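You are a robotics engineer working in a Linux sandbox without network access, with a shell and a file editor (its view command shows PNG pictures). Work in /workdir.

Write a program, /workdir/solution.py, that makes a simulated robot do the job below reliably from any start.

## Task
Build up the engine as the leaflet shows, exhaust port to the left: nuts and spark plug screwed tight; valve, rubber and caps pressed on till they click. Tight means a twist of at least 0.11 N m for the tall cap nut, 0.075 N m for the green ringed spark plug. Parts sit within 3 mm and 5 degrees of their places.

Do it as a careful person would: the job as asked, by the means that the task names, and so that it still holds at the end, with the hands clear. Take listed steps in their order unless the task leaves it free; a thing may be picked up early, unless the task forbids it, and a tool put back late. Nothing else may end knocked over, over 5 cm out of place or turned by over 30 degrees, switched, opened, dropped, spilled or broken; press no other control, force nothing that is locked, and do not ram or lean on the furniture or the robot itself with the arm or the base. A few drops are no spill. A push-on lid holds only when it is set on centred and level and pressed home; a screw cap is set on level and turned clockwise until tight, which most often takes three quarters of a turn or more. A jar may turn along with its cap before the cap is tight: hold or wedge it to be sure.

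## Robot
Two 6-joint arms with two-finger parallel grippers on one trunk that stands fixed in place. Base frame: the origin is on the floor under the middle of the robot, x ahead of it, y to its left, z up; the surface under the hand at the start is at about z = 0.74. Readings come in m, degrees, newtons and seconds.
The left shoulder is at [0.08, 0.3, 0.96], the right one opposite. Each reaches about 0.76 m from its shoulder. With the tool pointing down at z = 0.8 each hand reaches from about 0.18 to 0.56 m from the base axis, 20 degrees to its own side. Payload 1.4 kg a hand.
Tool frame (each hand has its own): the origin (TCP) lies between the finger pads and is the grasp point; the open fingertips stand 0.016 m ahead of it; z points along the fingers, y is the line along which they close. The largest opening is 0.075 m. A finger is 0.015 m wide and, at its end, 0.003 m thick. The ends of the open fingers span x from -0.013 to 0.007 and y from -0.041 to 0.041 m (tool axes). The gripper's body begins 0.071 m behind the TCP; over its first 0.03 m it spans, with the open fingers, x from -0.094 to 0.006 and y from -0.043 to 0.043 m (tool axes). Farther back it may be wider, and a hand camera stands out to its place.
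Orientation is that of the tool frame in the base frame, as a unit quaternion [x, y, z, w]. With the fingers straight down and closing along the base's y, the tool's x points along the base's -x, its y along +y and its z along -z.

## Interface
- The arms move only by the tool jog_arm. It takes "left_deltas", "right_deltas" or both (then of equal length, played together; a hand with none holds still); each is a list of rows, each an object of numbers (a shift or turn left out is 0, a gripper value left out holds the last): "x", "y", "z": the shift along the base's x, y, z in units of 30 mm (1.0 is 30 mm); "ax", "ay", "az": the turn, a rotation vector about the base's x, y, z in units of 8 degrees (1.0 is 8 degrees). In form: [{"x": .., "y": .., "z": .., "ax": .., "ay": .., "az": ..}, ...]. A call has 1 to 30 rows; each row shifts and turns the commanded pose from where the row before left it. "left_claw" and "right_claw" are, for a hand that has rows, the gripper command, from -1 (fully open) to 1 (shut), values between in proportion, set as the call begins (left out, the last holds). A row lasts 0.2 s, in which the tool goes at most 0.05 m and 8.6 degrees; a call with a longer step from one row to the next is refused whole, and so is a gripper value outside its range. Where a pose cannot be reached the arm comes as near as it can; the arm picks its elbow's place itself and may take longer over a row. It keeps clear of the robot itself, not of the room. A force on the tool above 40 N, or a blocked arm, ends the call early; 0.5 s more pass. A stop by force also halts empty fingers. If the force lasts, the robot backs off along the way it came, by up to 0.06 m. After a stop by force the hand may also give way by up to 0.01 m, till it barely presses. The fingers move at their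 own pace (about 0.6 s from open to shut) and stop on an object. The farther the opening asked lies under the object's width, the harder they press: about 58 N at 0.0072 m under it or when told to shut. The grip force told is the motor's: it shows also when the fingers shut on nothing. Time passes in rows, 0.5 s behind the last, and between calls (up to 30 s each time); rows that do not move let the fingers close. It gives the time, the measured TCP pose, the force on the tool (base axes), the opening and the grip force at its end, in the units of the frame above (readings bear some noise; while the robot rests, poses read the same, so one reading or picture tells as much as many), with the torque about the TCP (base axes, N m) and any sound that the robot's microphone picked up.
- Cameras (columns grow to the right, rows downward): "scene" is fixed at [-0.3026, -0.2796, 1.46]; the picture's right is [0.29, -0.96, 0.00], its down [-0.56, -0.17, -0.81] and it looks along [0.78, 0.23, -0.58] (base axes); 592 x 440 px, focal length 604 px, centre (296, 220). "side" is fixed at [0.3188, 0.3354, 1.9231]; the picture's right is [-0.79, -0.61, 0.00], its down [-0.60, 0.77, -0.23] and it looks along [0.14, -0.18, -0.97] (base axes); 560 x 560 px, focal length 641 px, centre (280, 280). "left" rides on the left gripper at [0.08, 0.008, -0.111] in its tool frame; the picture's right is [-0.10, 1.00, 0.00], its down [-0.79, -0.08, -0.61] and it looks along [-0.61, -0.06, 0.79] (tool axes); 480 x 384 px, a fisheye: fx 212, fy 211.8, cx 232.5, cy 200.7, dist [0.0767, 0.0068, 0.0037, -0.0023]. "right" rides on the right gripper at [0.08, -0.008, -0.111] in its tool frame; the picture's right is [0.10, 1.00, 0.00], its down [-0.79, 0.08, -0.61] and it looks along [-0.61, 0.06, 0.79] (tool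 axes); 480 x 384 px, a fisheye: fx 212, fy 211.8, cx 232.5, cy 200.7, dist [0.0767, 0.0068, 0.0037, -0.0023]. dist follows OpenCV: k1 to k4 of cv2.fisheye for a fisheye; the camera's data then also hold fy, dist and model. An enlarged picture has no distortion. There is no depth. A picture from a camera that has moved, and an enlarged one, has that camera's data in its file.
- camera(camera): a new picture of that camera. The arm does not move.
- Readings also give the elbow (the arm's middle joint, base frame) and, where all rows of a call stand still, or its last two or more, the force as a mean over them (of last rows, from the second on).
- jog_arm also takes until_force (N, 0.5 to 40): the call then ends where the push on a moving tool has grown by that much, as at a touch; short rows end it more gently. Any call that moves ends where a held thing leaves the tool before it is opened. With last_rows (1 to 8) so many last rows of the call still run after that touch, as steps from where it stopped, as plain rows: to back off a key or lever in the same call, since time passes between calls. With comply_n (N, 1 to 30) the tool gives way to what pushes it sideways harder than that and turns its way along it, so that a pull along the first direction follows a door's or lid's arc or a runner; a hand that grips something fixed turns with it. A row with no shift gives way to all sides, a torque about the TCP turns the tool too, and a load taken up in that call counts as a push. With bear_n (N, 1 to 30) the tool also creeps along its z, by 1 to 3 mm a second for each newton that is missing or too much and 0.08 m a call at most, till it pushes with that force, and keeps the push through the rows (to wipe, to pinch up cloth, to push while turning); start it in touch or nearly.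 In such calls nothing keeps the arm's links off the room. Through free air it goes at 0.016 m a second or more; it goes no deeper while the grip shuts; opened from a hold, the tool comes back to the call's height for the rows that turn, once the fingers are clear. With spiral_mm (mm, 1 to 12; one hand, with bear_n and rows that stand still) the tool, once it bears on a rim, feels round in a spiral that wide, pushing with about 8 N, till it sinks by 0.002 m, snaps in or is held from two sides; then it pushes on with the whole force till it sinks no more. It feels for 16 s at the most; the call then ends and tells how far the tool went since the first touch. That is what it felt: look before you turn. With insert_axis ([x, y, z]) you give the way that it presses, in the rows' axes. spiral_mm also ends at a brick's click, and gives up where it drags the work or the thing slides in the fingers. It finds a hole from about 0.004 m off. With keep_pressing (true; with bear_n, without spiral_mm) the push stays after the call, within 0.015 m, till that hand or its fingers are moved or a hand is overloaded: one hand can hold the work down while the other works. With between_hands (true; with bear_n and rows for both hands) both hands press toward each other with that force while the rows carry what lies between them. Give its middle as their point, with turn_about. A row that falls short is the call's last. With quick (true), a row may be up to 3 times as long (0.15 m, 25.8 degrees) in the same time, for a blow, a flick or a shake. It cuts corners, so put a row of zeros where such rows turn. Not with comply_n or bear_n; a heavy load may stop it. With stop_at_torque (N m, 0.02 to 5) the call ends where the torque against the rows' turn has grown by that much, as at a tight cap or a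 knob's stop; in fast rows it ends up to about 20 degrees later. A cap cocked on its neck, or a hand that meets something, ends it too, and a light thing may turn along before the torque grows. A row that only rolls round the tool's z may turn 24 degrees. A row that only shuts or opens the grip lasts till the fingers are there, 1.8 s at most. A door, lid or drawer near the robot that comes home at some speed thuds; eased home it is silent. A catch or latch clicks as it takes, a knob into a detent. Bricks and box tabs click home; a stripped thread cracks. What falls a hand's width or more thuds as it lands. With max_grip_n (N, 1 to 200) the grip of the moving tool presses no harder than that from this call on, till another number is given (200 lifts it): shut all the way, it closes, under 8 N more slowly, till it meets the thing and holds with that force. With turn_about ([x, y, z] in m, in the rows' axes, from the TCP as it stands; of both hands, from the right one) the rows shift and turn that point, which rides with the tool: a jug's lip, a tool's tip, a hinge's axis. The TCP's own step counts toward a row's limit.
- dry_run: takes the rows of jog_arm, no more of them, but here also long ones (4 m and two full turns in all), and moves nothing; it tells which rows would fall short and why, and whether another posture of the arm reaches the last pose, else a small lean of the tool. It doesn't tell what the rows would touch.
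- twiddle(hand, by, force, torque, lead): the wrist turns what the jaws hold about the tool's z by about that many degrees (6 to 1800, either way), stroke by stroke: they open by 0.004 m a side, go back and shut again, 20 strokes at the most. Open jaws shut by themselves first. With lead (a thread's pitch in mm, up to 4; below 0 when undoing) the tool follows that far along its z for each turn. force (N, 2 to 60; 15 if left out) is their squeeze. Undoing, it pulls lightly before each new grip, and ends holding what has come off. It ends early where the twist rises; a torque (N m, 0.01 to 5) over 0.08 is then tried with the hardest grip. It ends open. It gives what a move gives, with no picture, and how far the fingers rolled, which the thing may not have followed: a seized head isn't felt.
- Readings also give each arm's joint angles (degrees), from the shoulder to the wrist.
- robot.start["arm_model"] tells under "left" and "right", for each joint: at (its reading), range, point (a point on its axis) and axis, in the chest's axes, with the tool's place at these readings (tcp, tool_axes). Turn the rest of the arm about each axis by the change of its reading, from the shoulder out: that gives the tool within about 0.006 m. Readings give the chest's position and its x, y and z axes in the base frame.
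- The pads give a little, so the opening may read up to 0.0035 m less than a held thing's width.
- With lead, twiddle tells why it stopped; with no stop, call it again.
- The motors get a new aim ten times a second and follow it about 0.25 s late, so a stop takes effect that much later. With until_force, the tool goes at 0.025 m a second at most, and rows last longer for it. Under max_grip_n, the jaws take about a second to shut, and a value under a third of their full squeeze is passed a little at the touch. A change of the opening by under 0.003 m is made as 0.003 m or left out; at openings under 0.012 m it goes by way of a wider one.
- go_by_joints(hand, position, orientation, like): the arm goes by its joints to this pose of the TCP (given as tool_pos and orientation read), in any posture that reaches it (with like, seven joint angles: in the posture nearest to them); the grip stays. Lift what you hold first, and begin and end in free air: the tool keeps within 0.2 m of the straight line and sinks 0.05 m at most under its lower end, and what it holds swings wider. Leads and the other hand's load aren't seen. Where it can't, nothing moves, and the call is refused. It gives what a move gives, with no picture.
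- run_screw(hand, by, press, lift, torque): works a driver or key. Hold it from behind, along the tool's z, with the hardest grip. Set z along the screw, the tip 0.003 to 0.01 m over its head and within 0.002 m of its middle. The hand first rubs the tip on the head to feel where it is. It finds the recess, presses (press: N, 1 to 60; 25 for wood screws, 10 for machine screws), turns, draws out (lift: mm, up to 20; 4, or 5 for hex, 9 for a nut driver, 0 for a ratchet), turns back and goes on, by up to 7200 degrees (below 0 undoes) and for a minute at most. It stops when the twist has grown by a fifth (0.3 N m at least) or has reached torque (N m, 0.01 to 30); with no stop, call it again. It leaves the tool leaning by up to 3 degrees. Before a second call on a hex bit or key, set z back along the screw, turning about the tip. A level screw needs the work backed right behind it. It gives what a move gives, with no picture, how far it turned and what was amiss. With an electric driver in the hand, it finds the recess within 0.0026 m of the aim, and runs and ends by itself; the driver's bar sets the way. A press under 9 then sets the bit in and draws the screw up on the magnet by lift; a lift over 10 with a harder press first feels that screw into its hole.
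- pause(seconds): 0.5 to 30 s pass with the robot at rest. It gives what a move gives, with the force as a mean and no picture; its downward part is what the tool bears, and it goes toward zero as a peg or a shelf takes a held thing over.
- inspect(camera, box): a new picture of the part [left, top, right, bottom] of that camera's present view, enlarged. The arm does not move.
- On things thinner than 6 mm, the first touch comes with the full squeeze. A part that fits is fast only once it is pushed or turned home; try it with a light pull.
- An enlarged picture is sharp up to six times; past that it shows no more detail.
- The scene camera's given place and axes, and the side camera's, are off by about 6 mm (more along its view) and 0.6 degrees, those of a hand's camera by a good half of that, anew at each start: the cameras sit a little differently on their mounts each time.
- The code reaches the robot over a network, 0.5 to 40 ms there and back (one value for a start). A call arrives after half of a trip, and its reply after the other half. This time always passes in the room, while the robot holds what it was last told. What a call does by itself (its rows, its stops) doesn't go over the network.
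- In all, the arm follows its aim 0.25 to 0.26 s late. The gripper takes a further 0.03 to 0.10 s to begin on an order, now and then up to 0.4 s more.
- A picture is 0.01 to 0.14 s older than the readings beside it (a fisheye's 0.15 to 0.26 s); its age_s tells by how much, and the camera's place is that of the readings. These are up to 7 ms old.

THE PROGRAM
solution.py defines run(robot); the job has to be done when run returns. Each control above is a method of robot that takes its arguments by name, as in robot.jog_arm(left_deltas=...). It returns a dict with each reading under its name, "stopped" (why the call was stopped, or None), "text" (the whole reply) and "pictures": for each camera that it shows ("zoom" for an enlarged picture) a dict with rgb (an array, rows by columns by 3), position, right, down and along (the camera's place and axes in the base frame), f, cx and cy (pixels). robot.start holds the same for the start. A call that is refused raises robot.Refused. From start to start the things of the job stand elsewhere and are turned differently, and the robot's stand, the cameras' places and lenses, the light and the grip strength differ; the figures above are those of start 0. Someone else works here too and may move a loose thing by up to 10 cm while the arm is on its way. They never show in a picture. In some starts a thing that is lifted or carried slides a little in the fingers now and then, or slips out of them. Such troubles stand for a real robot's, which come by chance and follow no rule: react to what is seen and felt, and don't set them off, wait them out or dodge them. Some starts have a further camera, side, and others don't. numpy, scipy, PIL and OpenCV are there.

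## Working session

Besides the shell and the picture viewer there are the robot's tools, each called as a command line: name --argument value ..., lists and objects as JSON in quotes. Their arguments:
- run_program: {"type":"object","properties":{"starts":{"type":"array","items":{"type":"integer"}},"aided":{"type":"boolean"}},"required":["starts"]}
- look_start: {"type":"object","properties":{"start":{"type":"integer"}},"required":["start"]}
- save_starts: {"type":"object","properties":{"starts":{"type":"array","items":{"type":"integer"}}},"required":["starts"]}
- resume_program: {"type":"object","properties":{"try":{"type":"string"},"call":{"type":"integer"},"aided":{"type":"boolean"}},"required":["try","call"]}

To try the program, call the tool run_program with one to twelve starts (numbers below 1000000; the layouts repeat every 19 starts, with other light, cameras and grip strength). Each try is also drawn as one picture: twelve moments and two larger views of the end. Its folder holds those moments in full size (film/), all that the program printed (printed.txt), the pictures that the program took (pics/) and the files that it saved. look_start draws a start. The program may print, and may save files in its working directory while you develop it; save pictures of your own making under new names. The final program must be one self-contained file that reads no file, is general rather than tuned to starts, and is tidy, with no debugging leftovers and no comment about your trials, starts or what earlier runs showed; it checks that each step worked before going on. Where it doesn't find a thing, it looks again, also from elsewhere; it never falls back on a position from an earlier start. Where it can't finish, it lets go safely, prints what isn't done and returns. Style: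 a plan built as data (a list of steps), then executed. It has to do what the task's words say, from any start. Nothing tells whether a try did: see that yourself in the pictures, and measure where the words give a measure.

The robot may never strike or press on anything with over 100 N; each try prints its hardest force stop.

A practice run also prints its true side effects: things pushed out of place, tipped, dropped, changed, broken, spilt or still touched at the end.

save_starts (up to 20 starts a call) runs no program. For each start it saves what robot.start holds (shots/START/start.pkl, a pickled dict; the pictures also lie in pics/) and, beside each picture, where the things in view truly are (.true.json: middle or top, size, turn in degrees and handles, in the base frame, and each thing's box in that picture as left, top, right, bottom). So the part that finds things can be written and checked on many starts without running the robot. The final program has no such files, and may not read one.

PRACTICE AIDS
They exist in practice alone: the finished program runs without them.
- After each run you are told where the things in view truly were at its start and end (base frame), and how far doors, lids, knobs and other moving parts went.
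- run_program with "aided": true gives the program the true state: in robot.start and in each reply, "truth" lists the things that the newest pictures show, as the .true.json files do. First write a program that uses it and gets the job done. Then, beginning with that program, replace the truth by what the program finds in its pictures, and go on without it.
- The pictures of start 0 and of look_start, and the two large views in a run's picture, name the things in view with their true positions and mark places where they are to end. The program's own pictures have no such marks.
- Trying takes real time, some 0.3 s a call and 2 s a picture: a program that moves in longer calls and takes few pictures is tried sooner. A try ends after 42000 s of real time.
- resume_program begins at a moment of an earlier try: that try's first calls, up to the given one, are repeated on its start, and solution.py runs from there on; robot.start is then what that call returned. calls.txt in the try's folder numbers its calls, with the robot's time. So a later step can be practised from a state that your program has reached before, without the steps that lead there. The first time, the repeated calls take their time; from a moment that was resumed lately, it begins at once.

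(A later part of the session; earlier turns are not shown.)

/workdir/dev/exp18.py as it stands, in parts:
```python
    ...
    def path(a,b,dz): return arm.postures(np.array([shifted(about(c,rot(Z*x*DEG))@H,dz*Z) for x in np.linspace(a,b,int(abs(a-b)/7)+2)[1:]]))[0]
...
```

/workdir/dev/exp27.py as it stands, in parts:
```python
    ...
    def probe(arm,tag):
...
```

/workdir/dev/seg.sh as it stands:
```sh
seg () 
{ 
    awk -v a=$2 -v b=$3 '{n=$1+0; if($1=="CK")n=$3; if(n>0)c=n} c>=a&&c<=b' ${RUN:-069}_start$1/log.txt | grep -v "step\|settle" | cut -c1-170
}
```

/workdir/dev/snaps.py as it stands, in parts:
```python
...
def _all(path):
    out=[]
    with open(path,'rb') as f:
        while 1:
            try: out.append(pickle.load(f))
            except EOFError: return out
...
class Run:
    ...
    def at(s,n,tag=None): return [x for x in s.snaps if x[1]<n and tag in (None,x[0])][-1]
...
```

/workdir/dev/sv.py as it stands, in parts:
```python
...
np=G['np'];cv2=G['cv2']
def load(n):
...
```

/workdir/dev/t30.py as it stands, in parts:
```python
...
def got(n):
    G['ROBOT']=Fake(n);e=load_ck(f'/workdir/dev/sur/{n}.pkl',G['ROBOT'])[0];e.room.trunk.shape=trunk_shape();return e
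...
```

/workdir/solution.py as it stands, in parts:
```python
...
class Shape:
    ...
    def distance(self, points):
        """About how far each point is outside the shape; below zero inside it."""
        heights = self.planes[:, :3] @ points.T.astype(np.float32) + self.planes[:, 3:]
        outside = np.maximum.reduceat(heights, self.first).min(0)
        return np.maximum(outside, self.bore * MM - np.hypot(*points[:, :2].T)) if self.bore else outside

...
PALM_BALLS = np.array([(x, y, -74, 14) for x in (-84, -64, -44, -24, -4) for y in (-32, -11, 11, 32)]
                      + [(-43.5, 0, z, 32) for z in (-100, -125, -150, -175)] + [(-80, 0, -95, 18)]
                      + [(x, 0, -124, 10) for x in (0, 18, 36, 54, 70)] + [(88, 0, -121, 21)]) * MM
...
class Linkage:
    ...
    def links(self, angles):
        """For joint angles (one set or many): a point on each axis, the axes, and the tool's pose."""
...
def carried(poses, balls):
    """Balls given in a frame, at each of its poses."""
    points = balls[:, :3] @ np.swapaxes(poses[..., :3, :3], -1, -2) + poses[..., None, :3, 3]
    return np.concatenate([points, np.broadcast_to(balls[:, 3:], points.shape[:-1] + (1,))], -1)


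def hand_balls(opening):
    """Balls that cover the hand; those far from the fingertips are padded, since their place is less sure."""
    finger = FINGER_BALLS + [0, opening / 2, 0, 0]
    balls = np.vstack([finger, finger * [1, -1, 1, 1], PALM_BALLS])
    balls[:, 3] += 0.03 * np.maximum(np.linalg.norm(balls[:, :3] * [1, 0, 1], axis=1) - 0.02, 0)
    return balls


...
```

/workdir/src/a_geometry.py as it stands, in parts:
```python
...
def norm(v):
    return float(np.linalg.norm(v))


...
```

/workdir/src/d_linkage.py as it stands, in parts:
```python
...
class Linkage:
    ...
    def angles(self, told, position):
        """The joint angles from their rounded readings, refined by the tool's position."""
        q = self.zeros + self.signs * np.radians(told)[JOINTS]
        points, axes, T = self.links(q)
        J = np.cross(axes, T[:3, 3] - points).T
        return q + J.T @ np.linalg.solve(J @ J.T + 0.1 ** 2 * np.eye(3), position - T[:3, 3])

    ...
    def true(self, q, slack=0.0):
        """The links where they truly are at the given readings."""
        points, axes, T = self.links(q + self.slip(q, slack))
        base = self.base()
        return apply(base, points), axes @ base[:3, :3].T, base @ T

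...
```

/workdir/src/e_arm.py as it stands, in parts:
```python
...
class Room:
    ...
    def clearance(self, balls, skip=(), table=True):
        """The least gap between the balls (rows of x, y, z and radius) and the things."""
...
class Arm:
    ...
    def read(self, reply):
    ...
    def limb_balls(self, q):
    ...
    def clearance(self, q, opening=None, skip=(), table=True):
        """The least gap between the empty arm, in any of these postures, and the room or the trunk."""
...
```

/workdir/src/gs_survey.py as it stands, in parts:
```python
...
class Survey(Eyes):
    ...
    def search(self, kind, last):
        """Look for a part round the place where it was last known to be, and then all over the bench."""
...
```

```bash
cd /workdir/dev; cat > t75.py <<'EOF'
exec(open('snaps.py').read())
import re
for d in sorted(glob.glob(f'/workdir/runs/{sys.argv[1]}_*')):
    rep={n:(k,r) for n,k,r in _all(d+'/replies.pkl')}
    for n,(k,r) in rep.items():
        m=re.search(r'(left|right) hand out of reach.*\(row (\d+): (.*?);',r['text'])
        if m:
            s=m[1];p=max(j for j in rep if j<n and s+'_tool_pos' in rep[j][1])
            print(d[-7:],n,s,m[2],m[3][-12:],*[f"\n    {np.array(x[s+'_tool_pos'])*1000} {np.array(x[s+'_joint angles'])} op {x[s+'_opening']}" for x in (rep[p][1],r)],'other',np.array(r[('left' if s=='right' else 'right')+'_tool_pos'])*1000)
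EOF
python3 t75.py 069 | sed 's/  */ /g'
```

```text
start20 846 left 4 robot's body 
 [199.2 -78.2 810.9] [ 57.6 32.1 0. 108.8 27.2 46. -72.2] op 0.0218 
 [198.6 -78.1 795.6] [ 57.6 33.9 0. 110. 24. 46. -72.2] op 0.0218 other [ 232.9 -316.1 1025.3]
start20 942 right 2 robot's body 
 [ 224.9 -237.9 805.5] [ 0.3 18.8 0. 134.9 54.7 83.5 104.1] op 0.0294 
 [ 194.9 -232.2 809.8] [ 7. 14.3 0. 139.3 55.5 87.2 104.2] op 0.0294 other [ 234.5 283.7 1026.4]
start20 1017 right 14 this posture 
 [ 218.3 -171.2 830.8] [ 20.4 3. 0. 141. 36.3 56.7 -44.1] op 0.0294 
 [ 214. -277.2 1175.9] [ 12.4 -61.5 0. 111.9 56.8 91. -10.2] op 0.0294 other [ 231.9 284.5 1027.1]
start22 1232 right 6 robot's body 
 [296. 27. 850.7] [ 61. 30.5 0. 96.1 50.2 121.1 91.2] op 0.03 
 [298.7 28.2 820.9] [ 60.8 33.5 0. 98.9 44. 121.2 91.3] op 0.03 other [ 233. 285.5 1029.9]
start25 115 right 2 robot's body 
 [ 224.4 -268.9 801.6] [ 19.1 7.8 0. 142.7 46.2 83.6 -99.2] op 0.048 
 [ 221.9 -269.8 796.1] [ 19.1 8.8 0. 143.5 44.7 83.6 -99.2] op 0.048 other [ 231.1 285.2 1024.5]
start25 130 right 2 robot's body 
 [ 221.8 -270.4 801.1] [ 18.9 8. 0. 142.9 46. 83.5 -97.9] op 0.048 
 [ 220.9 -271.6 796.1] [ 18.7 8.7 0. 143.8 44.4 83.6 -98. ] op 0.048 other [ 230.4 285. 1023.7]
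start25 146 right 3 robot's body 
 [ 219.6 -267.6 799.6] [ 34.4 16.4 0. 140.3 43.1 98.4 -64.2] op 0.0321 
 [ 213.4 -269.2 786.8] [ 34.9 18.8 0. 141.8 39.6 98.1 -63.4] op 0.0321 other [ 229.8 286.9 1051.5]
start28 956 right 2 robot's body 
 [ 307. -167.7 787.6] [ 36.9 12.7 0. 140.7 13.1 117.6 62.5] op 0.0298 
 [ 306.5 -168. 786.5] [ 36.9 12.9 0. 140.8 13.1 117.5 62.4] op 0.0298 other [ 232.9 283.3 1026.7]
start30 1919 left 1 robot's body 
 [ 235.8 -111.4 764.7] [61.6 59.7 0. 65.3 56.8 87.1 47. ] op 0.0291 
 [ 235.9 -111.3 764.6] [61.6 59.7 0. 65.3 56.8 87.1 47. ] op 0.0291 other [ 232.5 -314.6 1028.4]
start30 1920 left 1 robot's body 
 [ 235.9 -111.3 764.6] [61.6 59.7 0. 65.3 56.8 87.1 47. ] op 0.0291 
 [ 235.9 -111.2 764.5] [61.6 59.7 0. 65.3 56.8 87.1 47. ] op 0.0291 other [ 232.5 -314.6 1028.3]
start30 1921 left 1 robot's body 
 [ 235.9 -111.2 764.5] [61.6 59.7 0. 65.3 56.8 87.1 47. ] op 0.0291 
 [ 235.9 -111.1 764.3] [61.6 59.7 0. 65.3 56.8 87.1 47. ] op 0.0291 other [ 232.4 -314.6 1028.2]
start30 1922 left 1 robot's body 
 [ 235.9 -111.1 764.3] [61.6 59.7 0. 65.3 56.8 87.1 47. ] op 0.0291 
 [ 235.9 -111. 764.2] [61.6 59.7 0. 65.3 56.8 87.1 47. ] op 0.0291 other [ 232.4 -314.6 1028.2]
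start33 252 right 2 robot's body 
 [ 228.9 -305.4 830.5] [ 3.7 8.6 0. 135. 47.6 88.3 -28.9] op 0.0509 
 [ 195.6 -327.2 850.2] [ 1.8 -0.8 0. 140.5 51.7 94.3 -25.5] op 0.0509 other [ 231.2 284.9 1026.6]
start33 265 right 23 robot's body 
 [ 226.5 -327.1 836.5] [ 1.1 -0.8 0. 141.1 47.4 113.4 62.2] op 0.0509 
 [ 200.4 -331.4 856.4] [ 5.7 8.5 0. 134.1 57.4 100.5 -20.1] op 0.0509 other [ 233. 285.2 1028.2]
start33 281 right 1 robot's body 
 [ 186.8 -331.1 851.7] [ 2.1 -2.9 0. 142.4 51.8 96.3 -23.4] op 0.0509 
 [ 187.3 -330. 847.5] [ 2.4 -2.5 0. 142.9 50.5 96.2 -23.4] op 0.0509 other [ 233.1 285.2 1028. ]
start34 301 right 15 robot's body 
 [ 234.9 -157.1 837.2] [ 40.7 16.9 0. 121.2 59.5 106.6 83.5] op 0.0504 
 [ 198. -166.6 853.6] [ 49.1 29.1 0. 111.8 69.3 95. -3.1] op 0.0504 other [ 233.4 285.3 1027.9]
start34 1862 right 3 robot's body 
 [190.2 -92.4 798.2] [ 53.8 31.5 0. 113.5 49.6 84.6 2.3] op 0.029 
 [190. -91.7 790. ] [ 53.9 32.5 0. 114.1 47.7 84.6 2.7] op 0.029 other [ 232.7 285. 1029.4]
start34 1878 right 3 robot's body 
 [189.4 -93.9 841.1] [ 37.1 8.8 0. 134. 42. 74.4 77.1] op 0.0403 
 [188.9 -94.7 826.8] [ 37.2 11.2 0. 135.3 38.6 74.5 77.2] op 0.0403 other [ 233.8 284.6 1028.8]
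```

```bash
cd /workdir/dev; cat exp14.py | head -60; ls ../runs | tr '\n' ' ' | cut -c1-1500; grep -l dry_run ../runs/*/replies.txt
```

```text
def script(robot,e):
    room=Room();arms=[Arm(robot,s,room) for s in('left','right')];arms[0].other,arms[1].other=arms[::-1]
    a,b=arms;b.glide(pose(b.hand.T[:3,3]+[-.01,0,.13],stance(0.,8*DEG)),step=.03);b.park()
    a.glide(pose(a.hand.T[:3,3]+[-.01,0,.13],stance(0.,8*DEG)),step=.03);a.jaws(.04)
    rng=np.random.default_rng(1);out=[]
    while len(out)<420:
        q=rng.uniform([-95,-40,40,-84,20,-114],[30,100,170,84,160,114])*DEG
        T=a.linkage.links(q)[2]
        if T[2,3]<.74 or T[2,2]>.1 or T[2,3]>1.1 or T[0,3]<.12 or norm(a.linkage.solve(T)[0]-q)>1e-3: continue
        B=carried(T,hand_balls(.04))
        if B[:,2].min()<.74: continue
        L=a.limb_balls(q)[6:]
        g=min(room.trunk.shape.gap(B[:,:3],B[:,3]),room.trunk.shape.gap(L[:,:3],L[:,3]))
        if g<-.01 or (g>.038 and rng.random()>.06) or a.apart(q,b.q)<0: continue
        last=a.linkage.links(a.aim)[2];rows=[]
        for P in a.linkage.links(np.linspace(a.aim,q,7)[1:])[2]:
            s=gap(last,P);last=P;rows.append(dict(zip(("x","y","z","ax","ay","az"),np.r_[s[:3]/.03,s[3:]/(8*DEG)].tolist())))
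        try: t=robot.dry_run(left_deltas=rows)['text']
        except robot.Refused as x: t='REF '+str(x)
        out.append((q,g,t))
    pickle.dump(out,open('probe.pkl','wb'))
002_start0 003_start0 005_start0 005_start11 005_start13 005_start14 005_start16 005_start2 005_start37 005_start4 006_start27 006_start9 007_start2 008_start27 008_start28 008_start9 009_start0 010_start1 010_start9 011_start9 012_start9 013_start0 013_start9 014_start0 014_start9 015_start9 016_start9 017_start9 018_start9 019_start9 020_start9 021_start9 022_start9 023_start9 024_start9 025_start9 026_start9 027_start9 028_start9 029_start9 030_start9 031_start9 032_start9 033_start9 034_start9 035_start9 036_start9 037_start9 038_start9 039_start9 040_start9 041_start9 042_start9 043_start9 044_start9 045_start9 046_start0 046_start1 046_start2 046_start3 046_start4 046_start5 046_start6 046_start7 046_start8 046_start9 047_start10 047_start11 047_start12 047_start13 047_start14 047_start15 047_start16 047_start17 047_start18 048_start0 048_start1 048_start2 048_start3 048_start4 048_start5 048_start6 048_start7 048_start8 048_start9 049_start10 049_start11 049_start12 049_start13 049_start14 049_start15 049_start16 049_start17 049_start18 050_start12 051_start0 052_start0 053_start3 054_start3 055_start0 056_start9 057_start9 058_start9 059_start9 060_start0 060_start9 061_start9 062_start9 063_start9 064_start1 064_start10 064_start12 064_start13 064_start15 064_start16 064_start18 064_start2 064_start4 064_start5 064_start8 064_start9 065_start0 065_start1 065_start16 065_start3 065_start8 065_start9 066_start0 066_start1 066_start10 066_start12 066_start13 066_start16
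../runs/031_start9/replies.txt
../runs/050_start12/replies.txt
../runs/061_start9/replies.txt
```

View /workdir/runs/069_start20/film.png

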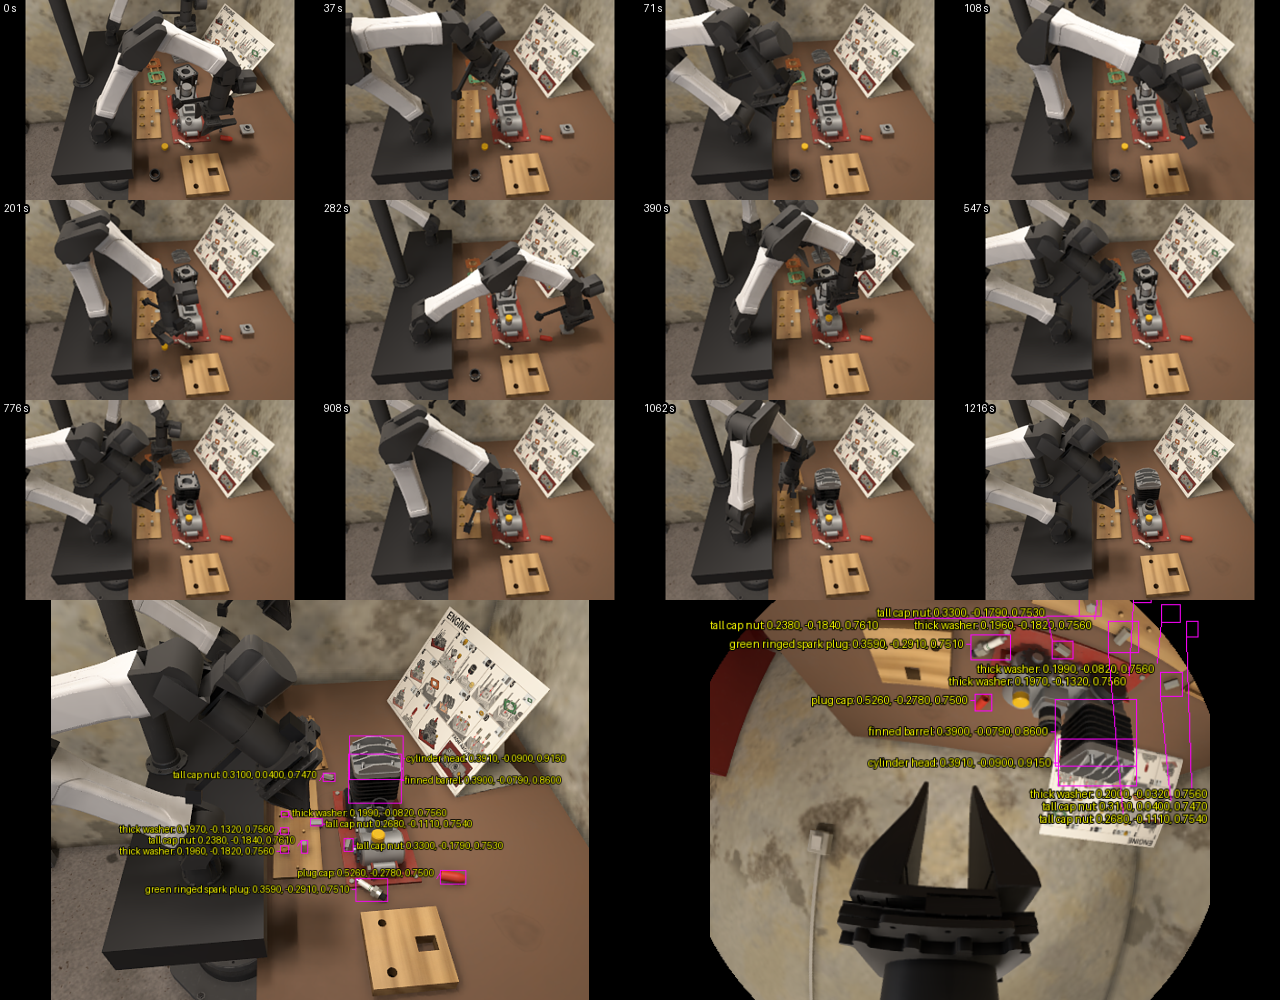

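```bash
cd /workdir/runs; grep dry_run 031_start9/replies.txt | grep -i body | head -4 | cut -c1-600; grep dry_run 031_start9/replies.txt | grep -vi body | head -2 | cut -c1-400; grep -c dry_run 050_start12/replies.txt 061_start9/replies.txt; grep dry_run 050_start12/replies.txt | head -2 | cut -c1-400; ls 031_start9 050_start12 | head -30; sed -n 217,262p ../src/b_shapes.py
```

```text
9 dry_run {'left_deltas': 6} stopped=None | left hand would fall short: row 6 (row 6: the arm would meet the robot's body; short by 0.004 m and 1.0 degrees; no clear posture reaches the last pose from here; it does with the tool turned by [4.0, 14.0, -1.0] degrees about the base axes)
11 dry_run {'left_deltas': 6} stopped=None | left hand would fall short: row 6 (row 6: the arm would meet the robot's body; short by 0.027 m and 6.0 degrees; no clear posture reaches the last pose from here)
12 dry_run {'left_deltas': 6} stopped=None | left hand would fall short: row 6 (row 6: the arm would meet the robot's body; short by 0.031 m and 8.0 degrees; no clear posture reaches the last pose from here)
16 dry_run {'left_deltas': 6} stopped=None | left hand would fall short: row 6 (row 6: the arm would meet the robot's body; short by 0.013 m and 14.0 degrees; no clear posture reaches the last pose from here; it does with the tool turned by [-29.0, 2.0, -8.0] degrees about the base axes)
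5 dry_run {'left_deltas': 6} stopped=None | left hand would fall short: row 6 (row 6: the arm would meet the other arm; short by 0.115 m and 14.0 degrees; another posture of the arm reaches the last pose)
6 dry_run {'left_deltas': 6} stopped=None | every row is in reach
050_start12/replies.txt:700
061_start9/replies.txt:116
6 dry_run {'left_deltas': 5} stopped=None | every row is in reach
7 dry_run {'left_deltas': 5} stopped=None | every row is in reach
031_start9:
calls.txt
film
film.png
log.txt
moves.pkl
pics
printed.txt
probe.pkl
replies.txt
solution.py

050_start12:
calls.txt
film
film.png
log.txt
moves.pkl
pics
printed.txt
probe.pkl
replies.txt
solution.py
def finger_shape(side):
    s = Shape(2.0)
    cuts = np.array([[(FINGER_EDGE, side * outer, z), (FINGER_EDGE, side * inner, z), (x, side * inner, z),
                      (x, side * min(outer, 15), z)] for z, x, inner, outer in FINGER])
    for k in range(len(cuts) - 1):
        s.solid(np.vstack(cuts[k:k + 2]), "black")
        for a, b in zip(cuts[k, :3], cuts[k + 1, :3]):
            if k < 3:
                s.line(a, b)
    s.line(cuts[0, 0], cuts[0, 1])
    s.line(cuts[0, 1], cuts[0, 2])
    s.box((-96, -side * 30, -68), (6, side * 25, -59), "black")
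    return s.finish()


def palm_shape():
    s = Shape(3.0)
    s.box((-95, -44, -86), (6, 44, -66), "black")
    s.solid(np.vstack([level(polygon(32, 12), z) for z in (-86, -200)]), "black", at(-43.5))
    return s.finish()


def camera_shape():
    s = Shape(3.0)
    s.box((-20, -12, -132), (100, 12, -112), "black")
    return s.finish()


def finger_balls():
    """Balls (x, y, z, radius) that cover the finger on the +y side; they are finest at the tip."""
    balls = []
    for z in (16, 13, 10, 6, 2, -3, -9, -16, -24, -33, -42, -50, -60):
        far, inner, outer = (np.interp(-z, -FINGER[:, 0], FINGER[:, k]) for k in (1, 2, 3))
        radius = min((outer - inner) / 2, (16 - z) / 8)
        for x in np.linspace(FINGER_EDGE - radius, far + radius, 2 + round((FINGER_EDGE - far) / (4 + 2 * radius))):
            balls += [(x, y, z, radius) for y in {round(inner + radius, 1), round(outer - radius, 1)}]
    return np.array(balls) * MM


FINGER_BALLS = finger_balls()
PALM_BALLS = np.array([(x, y, -74, 14) for x in (-84, -64, -44, -24, -4) for y in (-32, -11, 11, 32)]
                      + [(-43.5, 0, z, 32) for z in (-100, -125, -150, -175)] + [(-80, 0, -95, 18)]
                      + [(x, 0, -124, 10) for x in (0, 18, 36, 54, 70)] + [(88, 0, -121, 21)]) * MM
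FINGERS, PALM, CAMERA = {side: finger_shape(side) for side in (1, -1)}, palm_shape(), camera_shape()
```

```bash
cd /workdir/dev; grep -n "def script" -A28 ../runs/050_start12/solution.py | cut -c1-200 | tail -28; cat > t76.py <<'EOF'
exec(open('t30.py').read())
import re
e=got(9);a=e.arms[0];np.set_printoptions(precision=1,suppress=True,linewidth=200)
D=[]
for f in ('031_start9','050_start12'):
    for x in pickle.load(open(f'../runs/{f}/probe.pkl','rb')):
        t=x[-1];D.append((x[0],0 if 'every row' in t else 1 if "robot's body" in t else 2,t))
print(np.bincount([d[1] for d in D]))
D=[d for d in D if d[1]<2]
def gaps(q,op=.04):
    T=a.linkage.links(q)[2];B=carried(T,hand_balls(op));tr=e.room.trunk.shape;n=len(PALM_BALLS)
    parts=[B[:-n],B[-n:-11],B[-11:-6],B[-6:]]
    return np.array([(tr.distance(b[:,:3])-b[:,3]).min() for b in parts])*1000
G=np.array([gaps(d[0]) for d in D]);y=np.array([d[1] for d in D])
for k,name in enumerate(('finger','palm','wrist','camera')):
    m=G.argmin(1)==k;print(name,m.sum())
    for lo in range(-12,50,4):
        s=m&(G[:,k]>=lo)&(G[:,k]<lo+4);print(f'{lo}:{y[s].sum()}/{s.sum()}',end=' ')
    print()
EOF
python3 t76.py
```

```text
2575:def script(robot,e):
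2576-    room=Room();arms=[Arm(robot,s,room) for s in('left','right')];arms[0].other,arms[1].other=arms[::-1]
2577-    a,b=arms;b.glide(pose(b.hand.T[:3,3]+[-.01,0,.13],stance(0.,8*DEG)),step=.03);b.park()
2578-    a.glide(pose(a.hand.T[:3,3]+[-.01,0,.13],stance(0.,8*DEG)),step=.03);a.jaws(.025)
2579-    a.glide(pose([.33,.2,.9],stance(-.3,0.)),step=.03)
2580-    rng=np.random.default_rng(1);out=[]
2581-    while len(out)<700:
2582-        R=stance(rng.uniform(-180,180)*DEG,rng.uniform(0,50)*DEG,rng.uniform(-180,180)*DEG)
2583-        T=pose([rng.uniform(.17,.27),rng.uniform(-.1,.4),rng.uniform(.76,.81)],R)
2584-        if abs(R[2,1])>.3: continue
2585-        q,r=a.linkage.solve(T)
2586-        if r<2*DEG: continue
2587-        B=carried(T,hand_balls(.025))
2588-        if B[:,2].min()<.738: continue
2589-        L=a.limb_balls(q)[6:]
2590-        g=min(room.trunk.shape.gap(B[:,:3],B[:,3]),room.trunk.shape.gap(L[:,:3],L[:,3]))
2591-        if g<-.025 or g>.015 or a.apart(q,b.q)<0: continue
2592-        last=a.linkage.links(a.command)[2];rows=[]
2593-        via,r=a.linkage.solve(shifted(T,[.06,0,.04]))
2594-        for P in a.linkage.links(np.vstack([np.linspace(a.command,via,5)[1:],[q]]))[2]:
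2595-            s=gap(last,P);last=P;rows.append(dict(zip(("x","y","z","ax","ay","az"),np.r_[s[:3]/.03,s[3:]/(8*DEG)].tolist())))
2596-        try: t=robot.dry_run(left_deltas=rows)['text']
2597-        except robot.Refused as x: t='REF '+str(x)
2598-        out.append((q,g,t))
2599-    pickle.dump((out,a.linkage),open('probe.pkl','wb')) if 0 else pickle.dump(out,open('probe.pkl','wb'))
[763 341  16]
finger 368
-12:26/26 -8:26/26 -4:35/37 0:24/28 4:15/42 8:4/29 12:0/24 16:0/33 20:0/16 24:0/5 28:0/9 32:0/3 36:0/5 40:0/4 44:0/3 48:0/6 
palm 244
-12:13/13 -8:26/26 -4:14/14 0:18/21 4:10/24 8:0/21 12:0/21 16:0/25 20:0/14 24:0/10 28:0/5 32:0/9 36:0/1 40:0/1 44:0/1 48:0/4 
wrist 92
-12:2/2 -8:1/1 -4:0/0 0:0/0 4:0/1 8:0/2 12:0/2 16:0/6 20:0/2 24:0/2 28:1/5 32:0/5 36:0/7 40:0/1 44:0/2 48:0/0 
camera 400
-12:12/14 -8:14/25 -4:6/17 0:0/18 4:0/29 8:0/36 12:0/32 16:0/37 20:0/33 24:0/24 28:0/14 32:0/7 36:0/11 40:0/7 44:0/4 48:0/3 
```

```bash
cd /workdir/dev; cat > t75.py <<'EOF'
exec(open('snaps.py').read())
import re
for d in sorted(glob.glob(f'/workdir/runs/{sys.argv[1]}_*')):
    if 'out of reach' not in open(d+'/replies.txt').read(): continue
    R=Run(os.path.basename(d));rep=R.replies
    for n,(k,r) in rep.items():
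        m=re.search(r'(left|right) hand out of reach.*\(row (\d+): (.*?);',r['text'])
        if m:
            s=m[1];e=R.load(R.at(n))[0];a=[a for a in e.arms if a.side==s][0];q=a.linkage.angles(r[s+'_joint angles'],np.array(r[s+'_tool_pos']));op=r[s+'_opening']
            tr=e.room.trunk.shape;N=len(PALM_BALLS);out=[]
            for T in (a.linkage.links(q)[2],a.linkage.true(q)[2]):
                B=carried(T,hand_balls(op));out.append(np.array([(tr.distance(b[:,:3])-b[:,3]).min() for b in [B[:-N],B[-N:-11],B[-11:-6],B[-6:]]]).round(3)*1000)
            L=a.limb_balls(q);own=(np.linalg.norm(B[:,None,:3]-L[:5,:3],axis=2)-B[:,None,3]-L[:5,3]).min()
            print(d[-7:],n,s,'told',out[0],'true',out[1],'limbs',round((tr.distance(L[6:,:3])-L[6:,3]).min()*1000),'own',round(own*1000),'clear',round(a.clearance(q[None],op)*1000))
EOF
python3 t75.py 069 | sed 's/  */ /g'
```

```text
start20 846 left told [14. 26. 43. 98.] true [10. 21. 37. 93.] limbs 63 own 213 clear 4
start20 942 right told [21. 29. 54. 89.] true [18. 32. 54. 80.] limbs 81 own 62 clear 12
start20 1017 right told [148. 165. 197. 89.] true [140. 158. 191. 86.] limbs 118 own 72 clear 32
start22 1232 right told [97. 84. 85. 4.] true [105. 93. 85. 11.] limbs 92 own 203 clear 3
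start25 115 right told [ 7. 21. 46. 97.] true [ 7. 21. 46. 103.] limbs 73 own 78 clear 7
start25 130 right told [ 7. 21. 46. 96.] true [ 7. 21. 46. 102.] limbs 73 own 79 clear 8
start25 146 right told [15. 14. 40. 75.] true [18. 17. 45. 83.] limbs 51 own 97 clear 3
start28 956 right told [108. 96. 76. 12.] true [109. 97. 78. 15.] limbs 79 own 142 clear 7
start30 1919 left told [75. 71. 99. 16.] true [64. 65. 93. 18.] limbs 96 own 190 clear 5
start30 1920 left told [75. 71. 99. 16.] true [64. 65. 93. 18.] limbs 96 own 190 clear 5
start30 1921 left told [75. 71. 99. 15.] true [64. 65. 93. 18.] limbs 96 own 190 clear 5
start30 1922 left told [75. 71. 99. 15.] true [64. 65. 94. 18.] limbs 96 own 190 clear 5
start33 252 right told [25. 52. 68. 23.] true [23. 54. 65. 28.] limbs 81 own 22 clear 17
start33 265 right told [27. 56. 83. 35.] true [26. 58. 80. 39.] limbs 87 own 25 clear 20
start33 281 right told [17. 48. 59. 13.] true [15. 49. 56. 18.] limbs 72 own 13 clear 9
start34 301 right told [18. 38. 62. 95.] true [16. 36. 58. 91.] limbs 85 own 46 clear 11
start34 1862 right told [20. 19. 54. 51.] true [18. 15. 50. 49.] limbs 57 own 88 clear 7
start34 1878 right told [16. 32. 59. 83.] true [15. 32. 54. 83.] limbs 86 own 136 clear 9
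```

```bash
cd /workdir/runs; . ../dev/seg.sh; seg 20 789 1020 | cut -c1-220
```

```text
796 look at washer [(array([-0.33,  0.57,  0.04,  0.04,  0.04, 91.53]), 1.11)]
796 plan washer 4.67 [('right', 'hold 33 lean -6', 'skew 0', 30, [0.03, 0.03, 0.18], 1.0)]
800 level [ 1.02  0.38 -0.95  0.04 -0.14 -0.04]
801 examine washer 0.96 [  0.86  -0.54   0.08   0.26  -0.22 -11.99]
803 examine washer 0.17 [ 1.39  0.9   1.06 -0.29 -0.09 -5.62]
804 examine washer 0.13 [12.95 -3.39  2.61 -0.06 -0.61  5.86]
washer: the washer is not where it was
CK call 804 t 923 cpu 135 trouble
812 look at washer []
837 look at washer [(array([ 0.12,  0.44, -0.01, -0.16, -0.05, -0.  ]), 1.13)]
837 plan washer 4.70 [('left', 'hold 26 lean 42', 'skew 0', 22, [0.03, 0.03, 0.18], 1.0)]
842 level [ 0.58 -0.16 -0.46 -0.17  0.05  0.01]
843 examine washer 0.94 [-1.17  0.6  -0.15  0.13  0.29 -2.35]
845 examine washer 0.96 [ -0.14  -0.19  -0.04  -0.16  -0.11 -14.16]
washer: the left arm was stopped: out of reach
CK call 846 t 992 cpu 141 trouble
857 look at washer [(array([ 0.75, -0.22,  0.18,  0.12, -0.22, 16.53]), 1.11)]
857 plan washer 5.30 [('right', 'hold 33 lean -6', 'skew 0', 30, [0.03, 0.03, 0.18], 1.0)]
861 level [-0.23  0.6  -0.68 -0.04 -0.05  0.06]
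862 examine washer 0.86 [ 0.45 -0.83  0.02  0.17 -0.2  12.03]
864 examine washer 0.10 [ 3.15 -3.5   2.08  0.07  0.01 -0.  ]
865 examine washer 0.10 [14.1  -5.02  3.66 -0.28 -0.05 11.97]
washer: the washer is not where it was
CK call 865 t 1022 cpu 146 trouble
FAILED [(9, 'washer')]
871 look at washer []
894 look at washer []
900 look at washer [(array([  0.29,   0.26,  -0.01,  -0.29,   0.1 , -12.04]), 1.14)]
900 plan washer 4.12 [('right', 'hold 33 lean -6', 'skew 0', 30, [-0.03, -0.03, 0.18], 1.0)]
904 level [ 0.02 -0.29 -0.29  0.01 -0.06  0.04]
905 examine washer 0.94 [-0.33 -0.42 -0.15  0.16 -0.4  -5.96]
907 examine washer 0.09 [ 4.   -3.34  2.92 -0.07  0.07 11.97]
908 examine washer 0.09 [15.12 -5.86  3.84 -0.01  0.39  6.06]
washer: the washer is not where it was
CK call 908 t 1069 cpu 153 trouble
916 look at washer []
941 look at washer [(array([-0.1 ,  0.39,  0.16, -0.22, -0.37, -0.08]), 1.0)]
941 plan washer 5.43 [('left', 'hold 42 lean 48', 'skew 0', 30, [-0.03, -0.03, 0.18], 1.0)]
washer: the right arm was stopped: out of reach
CK call 942 t 1118 cpu 159 trouble
952 look at washer [(array([ 0.16, -0.06, -0.32,  0.06,  0.39,  0.07]), 1.09)]
952 plan washer 5.54 [('right', 'hold 33 lean -6', 'skew 0', 30, [-0.03, -0.03, 0.18], 1.0)]
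956 level [ 1.74  0.27 -0.55 -0.1  -0.12 -0.01]
957 examine washer 0.67 [ 0.59  0.03  0.13 -0.65  0.02  6.07]
959 examine washer 0.05 [ 4.44  2.92  2.52  0.18 -0.34 12.38]
960 examine washer 0.04 [15.13  3.99  3.93 -0.02 -0.01 -6.  ]
washer: the washer is not where it was
CK call 960 t 1135 cpu 162 trouble
FAILED [(9, 'washer'), (10, 'washer')]
968 look at washer [(array([ 0.32,  0.57, -0.1 , -0.05, -0.23, 91.35]), 1.1)]
968 plan washer 4.18 [('right', 'hold 33 lean -6', 'skew 0', 30, [0.03, -0.03, 0.18], 1.0)]
972 level [-0.12 -0.12 -1.07 -0.03 -0.02 -0.07]
973 examine washer 0.97 [ 0.17 -0.22 -0.05  0.3  -0.14 -6.01]
975 examine washer 0.23 [ 1.05  0.14  0.73 -0.04 -0.24  5.9 ]
976 examine washer 0.15 [12.15 -5.38  2.07 -0.02  0.39  6.2 ]
washer: the washer is not where it was
CK call 976 t 1156 cpu 167 trouble
982 look at washer []
1002 look at washer [(array([-0.6 ,  0.23, -0.08,  0.6 , -0.22, -6.06]), 1.12)]
1002 plan washer 5.18 [('right', 'hold 33 lean -6', 'skew 0', 30, [0.03, -0.03, 0.18], 1.0)]
1006 level [ 1.48 -0.01 -0.91 -0.1  -0.1   0.1 ]
1007 examine washer 0.63 [ 0.54 -0.56  0.1  -0.54  0.59  6.07]
1009 examine washer 0.10 [  4.79   1.57   3.23   0.11   0.28 -12.07]
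1010 examine washer 0.10 [16.01  5.28  3.75 -0.1   0.27 -6.06]
washer: the washer is not where it was
CK call 1010 t 1198 cpu 173 trouble
1016 look at washer [(array([-0.03,  0.5 ,  0.  ,  0.26, -0.29,  0.01]), 1.12)]
1016 plan washer 5.98 [('left', 'hold 42 lean 48', 'skew 0', 30, [0.03, -0.03, 0.18], 1.0)]
washer: the right arm was stopped: out of reach
CK call 1017 t 1213 cpu 177 trouble
FAILED [(9, 'washer'), (10, 'washer'), (11, 'washer')]
END 11 [(9, 'washer'), (10, 'washer'), (11, 'washer')]
```

```bash
cd /workdir/dev; cat vs.py; python3 vs.py 069_start20 801-812 4 0.65
```

```text
"""vs.py run first last [cols] [scale]: sheet of overlay pictures"""
import sys,glob,cv2,numpy as np,os
d=sorted(glob.glob(f"/workdir/runs/{sys.argv[1]}") or glob.glob(f"/workdir/runs/{sys.argv[1]}*"))[0]
spec=sys.argv[2].split(',');cols=int(sys.argv[3]) if len(sys.argv)>3 else 4;sc=float(sys.argv[4]) if len(sys.argv)>4 else .7
def ok(n): return any(int(s.split('-')[0])<=n<=int(s.split('-')[-1]) for s in spec)
fs=[f for f in sorted(glob.glob(d+'/v*.jpg')) if ok(int(os.path.basename(f)[1:5]))][:24]
ims=[cv2.resize(cv2.imread(f),(int(480*sc),)*2,interpolation=cv2.INTER_AREA) for f in fs];ims+=[ims[0]*0]*(-len(ims)%cols)
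cv2.imwrite(sys.argv[5] if len(sys.argv)>5 else '/tmp/a.png',np.vstack([np.hstack(ims[k:k+cols]) for k in range(0,len(ims),cols)]))
```

View /tmp/a.png

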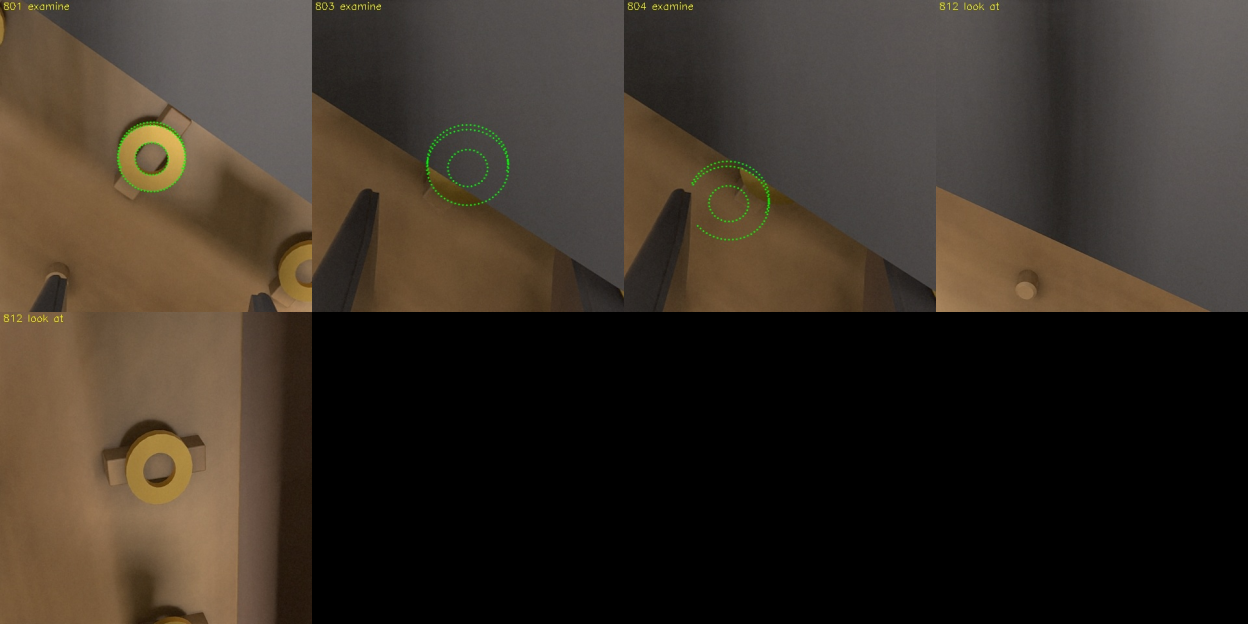

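```bash
cd /workdir; cat src/c_vision.py
```

```text
# ---------------------------------------------------------------- fitting shapes to pictures

class Frame:
    """A pose within a parent frame, with what is known of it before a fit."""

    fuzz = 0.05  # by how many pixels its outline may seem too large or too small

    def __init__(self, T, parent=None, shape=None):
        self.T, self.parent, self.shape = T.copy(), parent, shape
        self.prior, self.info, self.spread = self.T, np.zeros((6, 6)), np.zeros((6, 6))

    def world(self):
        return self.T if self.parent is None else self.parent.world() @ self.T

    def chain(self):
        return [self] + ([] if self.parent is None else self.parent.chain())

    def doubt(self, shift, turn_by, axes=None):
        """Take the pose as known to these standard deviations, along its own axes or the given ones."""
        sigma = np.r_[np.broadcast_to(shift, 3), np.broadcast_to(turn_by, 3)]
        R = np.eye(3) if axes is None else axes.T @ self.world()[:3, :3]
        both = np.kron(np.eye(2), R)
        self.prior, self.info = self.T.copy(), both.T @ np.diag(sigma ** -2.0) @ both
        return self


class View:
    """A pinhole picture, taken from a frame whose axes are right, down and along."""

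    def __init__(self, picture, frame):
        self.rgb, self.frame = picture["rgb"], frame
        self.f, self.centre = float(picture["f"]), np.array([picture["cx"], picture["cy"]]) - 0.5
        self.size = np.array(self.rgb.shape[1::-1])
        self.maps, self.covers = {}, []

    @property
    @functools.lru_cache(maxsize=6)
    def soft(self):
        return cv2.GaussianBlur(self.rgb.astype(np.float32), (0, 0), 0.7)

    def eye(self):
        return self.frame.world()[:3, 3]

    def project(self, points):
        p = apply(inv(self.frame.world()), points)
        return p[..., :2] / np.maximum(p[..., 2:], 1e-3) * self.f + self.centre

    def inside(self, pixels, border=3):
        return np.all((pixels >= border) & (pixels < self.size - 1 - border), axis=-1)

    def ray(self, pixels):
        flat = (np.asarray(pixels, float) - self.centre) / self.f
        return unit(np.concatenate([flat, np.ones_like(flat[..., :1])], -1)) @ self.frame.world()[:3, :3].T

    def on_level(self, pixels, z):
        ray = self.ray(pixels)
        return self.eye() + ray * (z - self.eye()[2]) / np.minimum(ray[..., 2:], -1e-3)

    def pixel_size(self, point):
        return float(apply(inv(self.frame.world()), point)[2]) / self.f

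    def normals(self, points, along):
        """Pixels of edge points, the normals there, and how squarely each edge is seen."""
        pixels = self.project(points)
        step = self.project(points + along * 1e-4) - pixels
        square = np.linalg.norm(np.cross(unit(points - self.eye()), along), axis=1)
        return pixels, unit(step) @ np.array([[0.0, 1], [-1, 0]]), square

    def steps(self, pixels, normals, reach):
        """The offsets and strengths of colour steps along each normal."""
        offsets = np.arange(-reach - 2, reach + 3, dtype=np.float32)
        profile = 0
        for side in (-1.2, 0, 1.2):
            centre = pixels + side * normals[:, ::-1] * [1, -1]
            grid = (centre[:, None] + offsets[None, :, None] * normals[:, None]).astype(np.float32)
            profile = profile + cv2.remap(self.soft, grid, None, cv2.INTER_LINEAR,
                                          borderMode=cv2.BORDER_REPLICATE) / 3
        change = np.linalg.norm(profile[:, 2:] - profile[:, :-2], axis=2)
        before, peak, after = change[:, :-2], change[:, 1:-1], change[:, 2:]
        is_peak = (peak > before) & (peak >= after)
        exact = offsets[2:-2] + 0.5 * (after - before) / np.maximum(2 * peak - before - after, 1e-3) * is_peak
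        contrast = np.maximum(peak - 2.5, 0) / (profile[:, 2:-2].mean(2) + 40)
        strength = is_peak * contrast / (contrast + 0.06)
        best = np.argsort(-strength, axis=1)[:, :6]
        return np.take_along_axis(exact, best, 1), np.take_along_axis(strength, best, 1)

    def edge_maps(self, shrink):
        """How strongly an edge of each of eight directions lies at or next to each pixel."""
        if shrink not in self.maps:
            small = cv2.resize(self.soft, None, fx=1 / shrink, fy=1 / shrink, interpolation=cv2.INTER_AREA)
            gx, gy = (cv2.Sobel(small, cv2.CV_32F, k, 1 - k) / 4 for k in (1, 0))
            xx, xy, yy = (np.einsum("ijk,ijk->ij", a, b) for a, b in ((gx, gx), (gx, gy), (gy, gy)))
            contrast = np.maximum(np.sqrt(xx + yy) - 3, 0) / (small.mean(2) + 40)
            strength = contrast / (contrast + 0.1) / (xx + yy + 1e-3) ** 3
            maps = []
            for c, s in polygon(1.0, 16)[:8].astype(np.float32):
                response = strength * (c * c * xx + 2 * c * s * xy + s * s * yy) ** 3
                maps.append(cv2.GaussianBlur(response, (0, 0), 0.7))
            self.maps[shrink] = maps
        return self.maps[shrink]


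def unhidden(eye, points, covers, owner=None):
    """Which of the points the covering bodies leave in sight."""
    seen = np.ones(len(points), bool)
    for body in covers:
        if not seen.any():
            break
        back = inv(body.world())
        grow = -0.25 * MM if body is owner else getattr(body, "halo", -0.25 * MM)
        seen[seen] = ~body.shape.hides(apply(back, eye), apply(back, points[seen]), grow)
    return seen


def past_balls(eye, points, balls):
    """Which of the points these balls (rows of x, y, z and radius) leave in sight."""
    rays, ways = unit(points - eye)[:, None], balls[:, :3] - eye
    along = np.maximum(np.sum(rays * ways, -1, keepdims=True), 0)
    return np.all(np.linalg.norm(ways - along * rays, axis=-1) > 1.3 * balls[:, 3], axis=1)


def visible(view, body, covers, most, border=4):
    """The edge points of a body that a view shows: their numbers, points and directions in its frame."""
    T = body.world()
    points, along, exists = body.shape.outline(apply(inv(T), view.eye()))
    pixels, _, square = view.normals(apply(T, points), along @ T[:3, :3].T)
    keep = np.flatnonzero(exists & view.inside(pixels, border) & (square > 0.3))
    keep = keep[thinned(len(keep), 3 * most)]
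    covers = [body] + [c for c in dict.fromkeys(view.covers + list(covers)) if c is not body]
    keep = keep[unhidden(view.eye(), apply(T, points[keep]), covers, body)]
    keep = keep[thinned(len(keep), most)]
    return keep, points[keep], along[keep]


def thinned(count, most):
    return np.sort(np.argsort(np.arange(count) * 0.618034 % 1)[:most])


class Trace:
    """The edges of one body in one view, with the colour steps found near them."""

    def __init__(self, view, body, covers, reach, most):
        self.view, self.body = view, body
        self.numbers, self.points, along = visible(view, body, covers, most)
        T = body.world()
        self.pixels, self.normals, _ = view.normals(apply(T, self.points), along @ T[:3, :3].T)
        self.offsets = self.strengths = np.zeros((0, 1))
        self.swell, self.outward, self.reach = 0.0, np.zeros(0), 4
        if len(self.points):
            grain = view.pixel_size(apply(T, self.points.mean(0)))
            self.reach = int(np.clip(reach / max(grain, 1e-5), 4, 36))
            self.offsets, self.strengths = view.steps(self.pixels, self.normals, self.reach)
            spokes = self.pixels - self.pixels.mean(0)
            self.outward = np.sum(spokes * self.normals, 1) / (np.linalg.norm(spokes, axis=1).mean() + 1)

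    def match(self, sigma):
        """The distance from each edge point to its likeliest step, and the belief in that step."""
        moved = np.sum((self.view.project(apply(self.body.world(), self.points)) - self.pixels) * self.normals, 1)
        errors = self.offsets - (moved + self.swell * self.outward)[:, None]
        belief = self.strengths * np.exp(-0.5 * (errors / sigma) ** 2)
        best = belief.argmax(1)[:, None]
        return np.take_along_axis(errors, best, 1)[:, 0], np.take_along_axis(belief, best, 1)[:, 0]

    def pull(self):
        """The world points, and how a shift of each moves its pixel along the normal."""
        world = apply(self.body.world(), self.points)
        camera = self.view.frame.world()
        p = apply(inv(camera), world)
        slope = np.c_[self.normals, -np.sum(self.normals * p[:, :2], 1) / p[:, 2]] * self.view.f / p[:, 2:]
        return world, slope @ camera[:3, :3].T

    def jacobian(self, free):
        world, slope = self.pull()
        J = np.zeros((len(world), 6 * len(free)))
        for k, frame in enumerate(free):
            sign = (frame in self.body.chain()) - (frame in self.view.frame.chain())
            if sign:
                T = frame.world()
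                J[:, 6 * k:6 * k + 6] = sign * np.c_[slope @ T[:3, :3], np.cross(world - T[:3, 3], slope) @ T[:3, :3]]
        return J


def fit(pairs, free, covers=(), reach=2.5 * MM, most=350):
    """Move the free frames till each (view, body) pair's edges lie on colour steps.

    Gives for each pair the share of its edge points that found a step, and how many there were."""
    size = 6 * len(free)
    for span, finest, shares in ((reach, 1.6, np.linspace(1, 0, 6)), (0, 0.8, (0.6, 0.4, 0.2, 0, 0))):
        traces = [Trace(view, body, covers, span, most) for view, body in pairs]
        for share in shares:
            total = np.diag(np.r_[np.zeros(size), [trace.body.fuzz ** -2 for trace in traces]])
            push = -total @ np.r_[np.zeros(size), [trace.swell for trace in traces]]
            for trace, column in zip(traces, np.eye(len(traces))):
                if len(trace.points):
                    sigma = finest * (0.6 * trace.reach / finest) ** share
                    errors, belief = trace.match(sigma)
                    weight = belief / (belief + 0.25) / max(sigma, 1.0) ** 2 / (1 + len(errors) / 150)
                    J = np.hstack([trace.jacobian(free), np.outer(trace.outward, column)])
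                    total += J.T @ (J * weight[:, None])
                    push += J.T @ (weight * errors)
            for k, frame in enumerate(free):
                own = slice(6 * k, 6 * k + 6)
                total[own, own] += frame.info
                push[own] -= frame.info @ between(frame.prior, frame.T)
            step = np.linalg.solve(total, push)
            for k, frame in enumerate(free):
                frame.T = nudge(frame.T, step[6 * k:6 * k + 6])
            for trace, change in zip(traces, step[size:]):
                trace.swell += change
    spread = np.linalg.inv(total)
    for k, frame in enumerate(free):
        frame.spread = spread[6 * k:6 * k + 6, 6 * k:6 * k + 6]
    return [(float(np.mean(np.minimum(t.match(1.2)[1] / 0.5, 1))) if len(t.points) else 0.0, len(t.points))
            for t in traces]


def overall(results):
    """The match of all the pairs of a fit together."""
    return sum(match * edges for match, edges in results) / (sum(edges for _, edges in results) + 1)


def gather(layers, pixels, reach):
    """The mean of each pixel's layer round that pixel, for every shift up to reach."""
    total = np.zeros((2 * reach + 1,) * 2, np.float32)
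    for layer, (u, v) in zip(layers, np.round(pixels).astype(int).tolist()):
        top, left = max(v - reach, 0), max(u - reach, 0)
        patch = layer[top:max(v + reach + 1, 0), left:max(u + reach + 1, 0)]
        top, left = top - v + reach, left - u + reach
        total[top:top + patch.shape[0], left:left + patch.shape[1]] += patch
    return total / max(len(pixels), 1)


def edge_scores(view, pixels, normals, shrink, reach):
    maps = view.edge_maps(shrink)
    direction = np.round(np.arctan2(normals[:, 1], normals[:, 0]) * 8 / math.pi).astype(int) % 8
    return gather([maps[d] for d in direction], (pixels + 0.5) / shrink - 0.5, reach)


def best_shift(scores, shrink):
    v, u = np.unravel_index(scores.argmax(), scores.shape)
    return float(scores[v, u]), (np.array([u, v]) - len(scores) // 2) * float(shrink)


def guesses(view, body, covers, motions, reach, shrink, keep=1, most=160):
    """Try world motions of a body, each with every small shift in the picture.

    Gives the best ones: the score, the motion, and the turn about the eye that makes the shift."""
    found, T = [], body.world()
    _, points, along = visible(view, body, covers, most, border=-reach * shrink // 2)
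    if len(points) < 8:
        return [(0.0, np.eye(4), np.eye(4))]
    for motion in motions:
        world = apply(motion @ T, points)
        pixels, normals, _ = view.normals(world, along @ (motion @ T)[:3, :3].T)
        score, shift = best_shift(edge_scores(view, pixels, normals, shrink, reach), shrink)
        middle = pixels.mean(0)
        found.append((score, motion, about(view.eye(), swing(view.ray(middle), view.ray(middle + shift)))))
    return sorted(found, key=lambda item: -item[0])[:keep]


def refind(view, body, covers, motions, slack, shift, turn_by, axes):
    """Fit a body that may be off by some slack, or by one of the motions. Gives its match and its edge count.

    Shift and turn_by are the doubts along the axes."""
    start, centre, results = body.T.copy(), body.centre(), []
    pixels = slack / view.pixel_size(centre)
    shrink = max(2, round(pixels / 20))
    for _, motion, glance in guesses(view, body, covers, motions, max(round(pixels / shrink), 2), shrink, keep=2):
        ray, way = unit(apply(glance @ motion, centre) - view.eye()), centre - view.eye()
        far = np.sum((way @ axes) * (ray @ axes) / np.square(shift)) / np.sum(np.square(ray @ axes / shift))
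        body.T = start
        move_frame(body, shifted(motion, view.eye() + far * ray - apply(motion, centre)))
        fit([(view, body)], [body.doubt(shift, turn_by, axes)], covers, reach=2 * MM + body.shape.radius / 20)
        results.append((fit([(view, body)], [body], covers, MM)[0], body.T.copy()))
    result, body.T = max(results, key=lambda item: item[0][0])
    return result


def move_frame(frame, motion):
    """Move a frame by a motion given in base axes."""
    frame.T = frame.T @ inv(frame.world()) @ motion @ frame.world()
```

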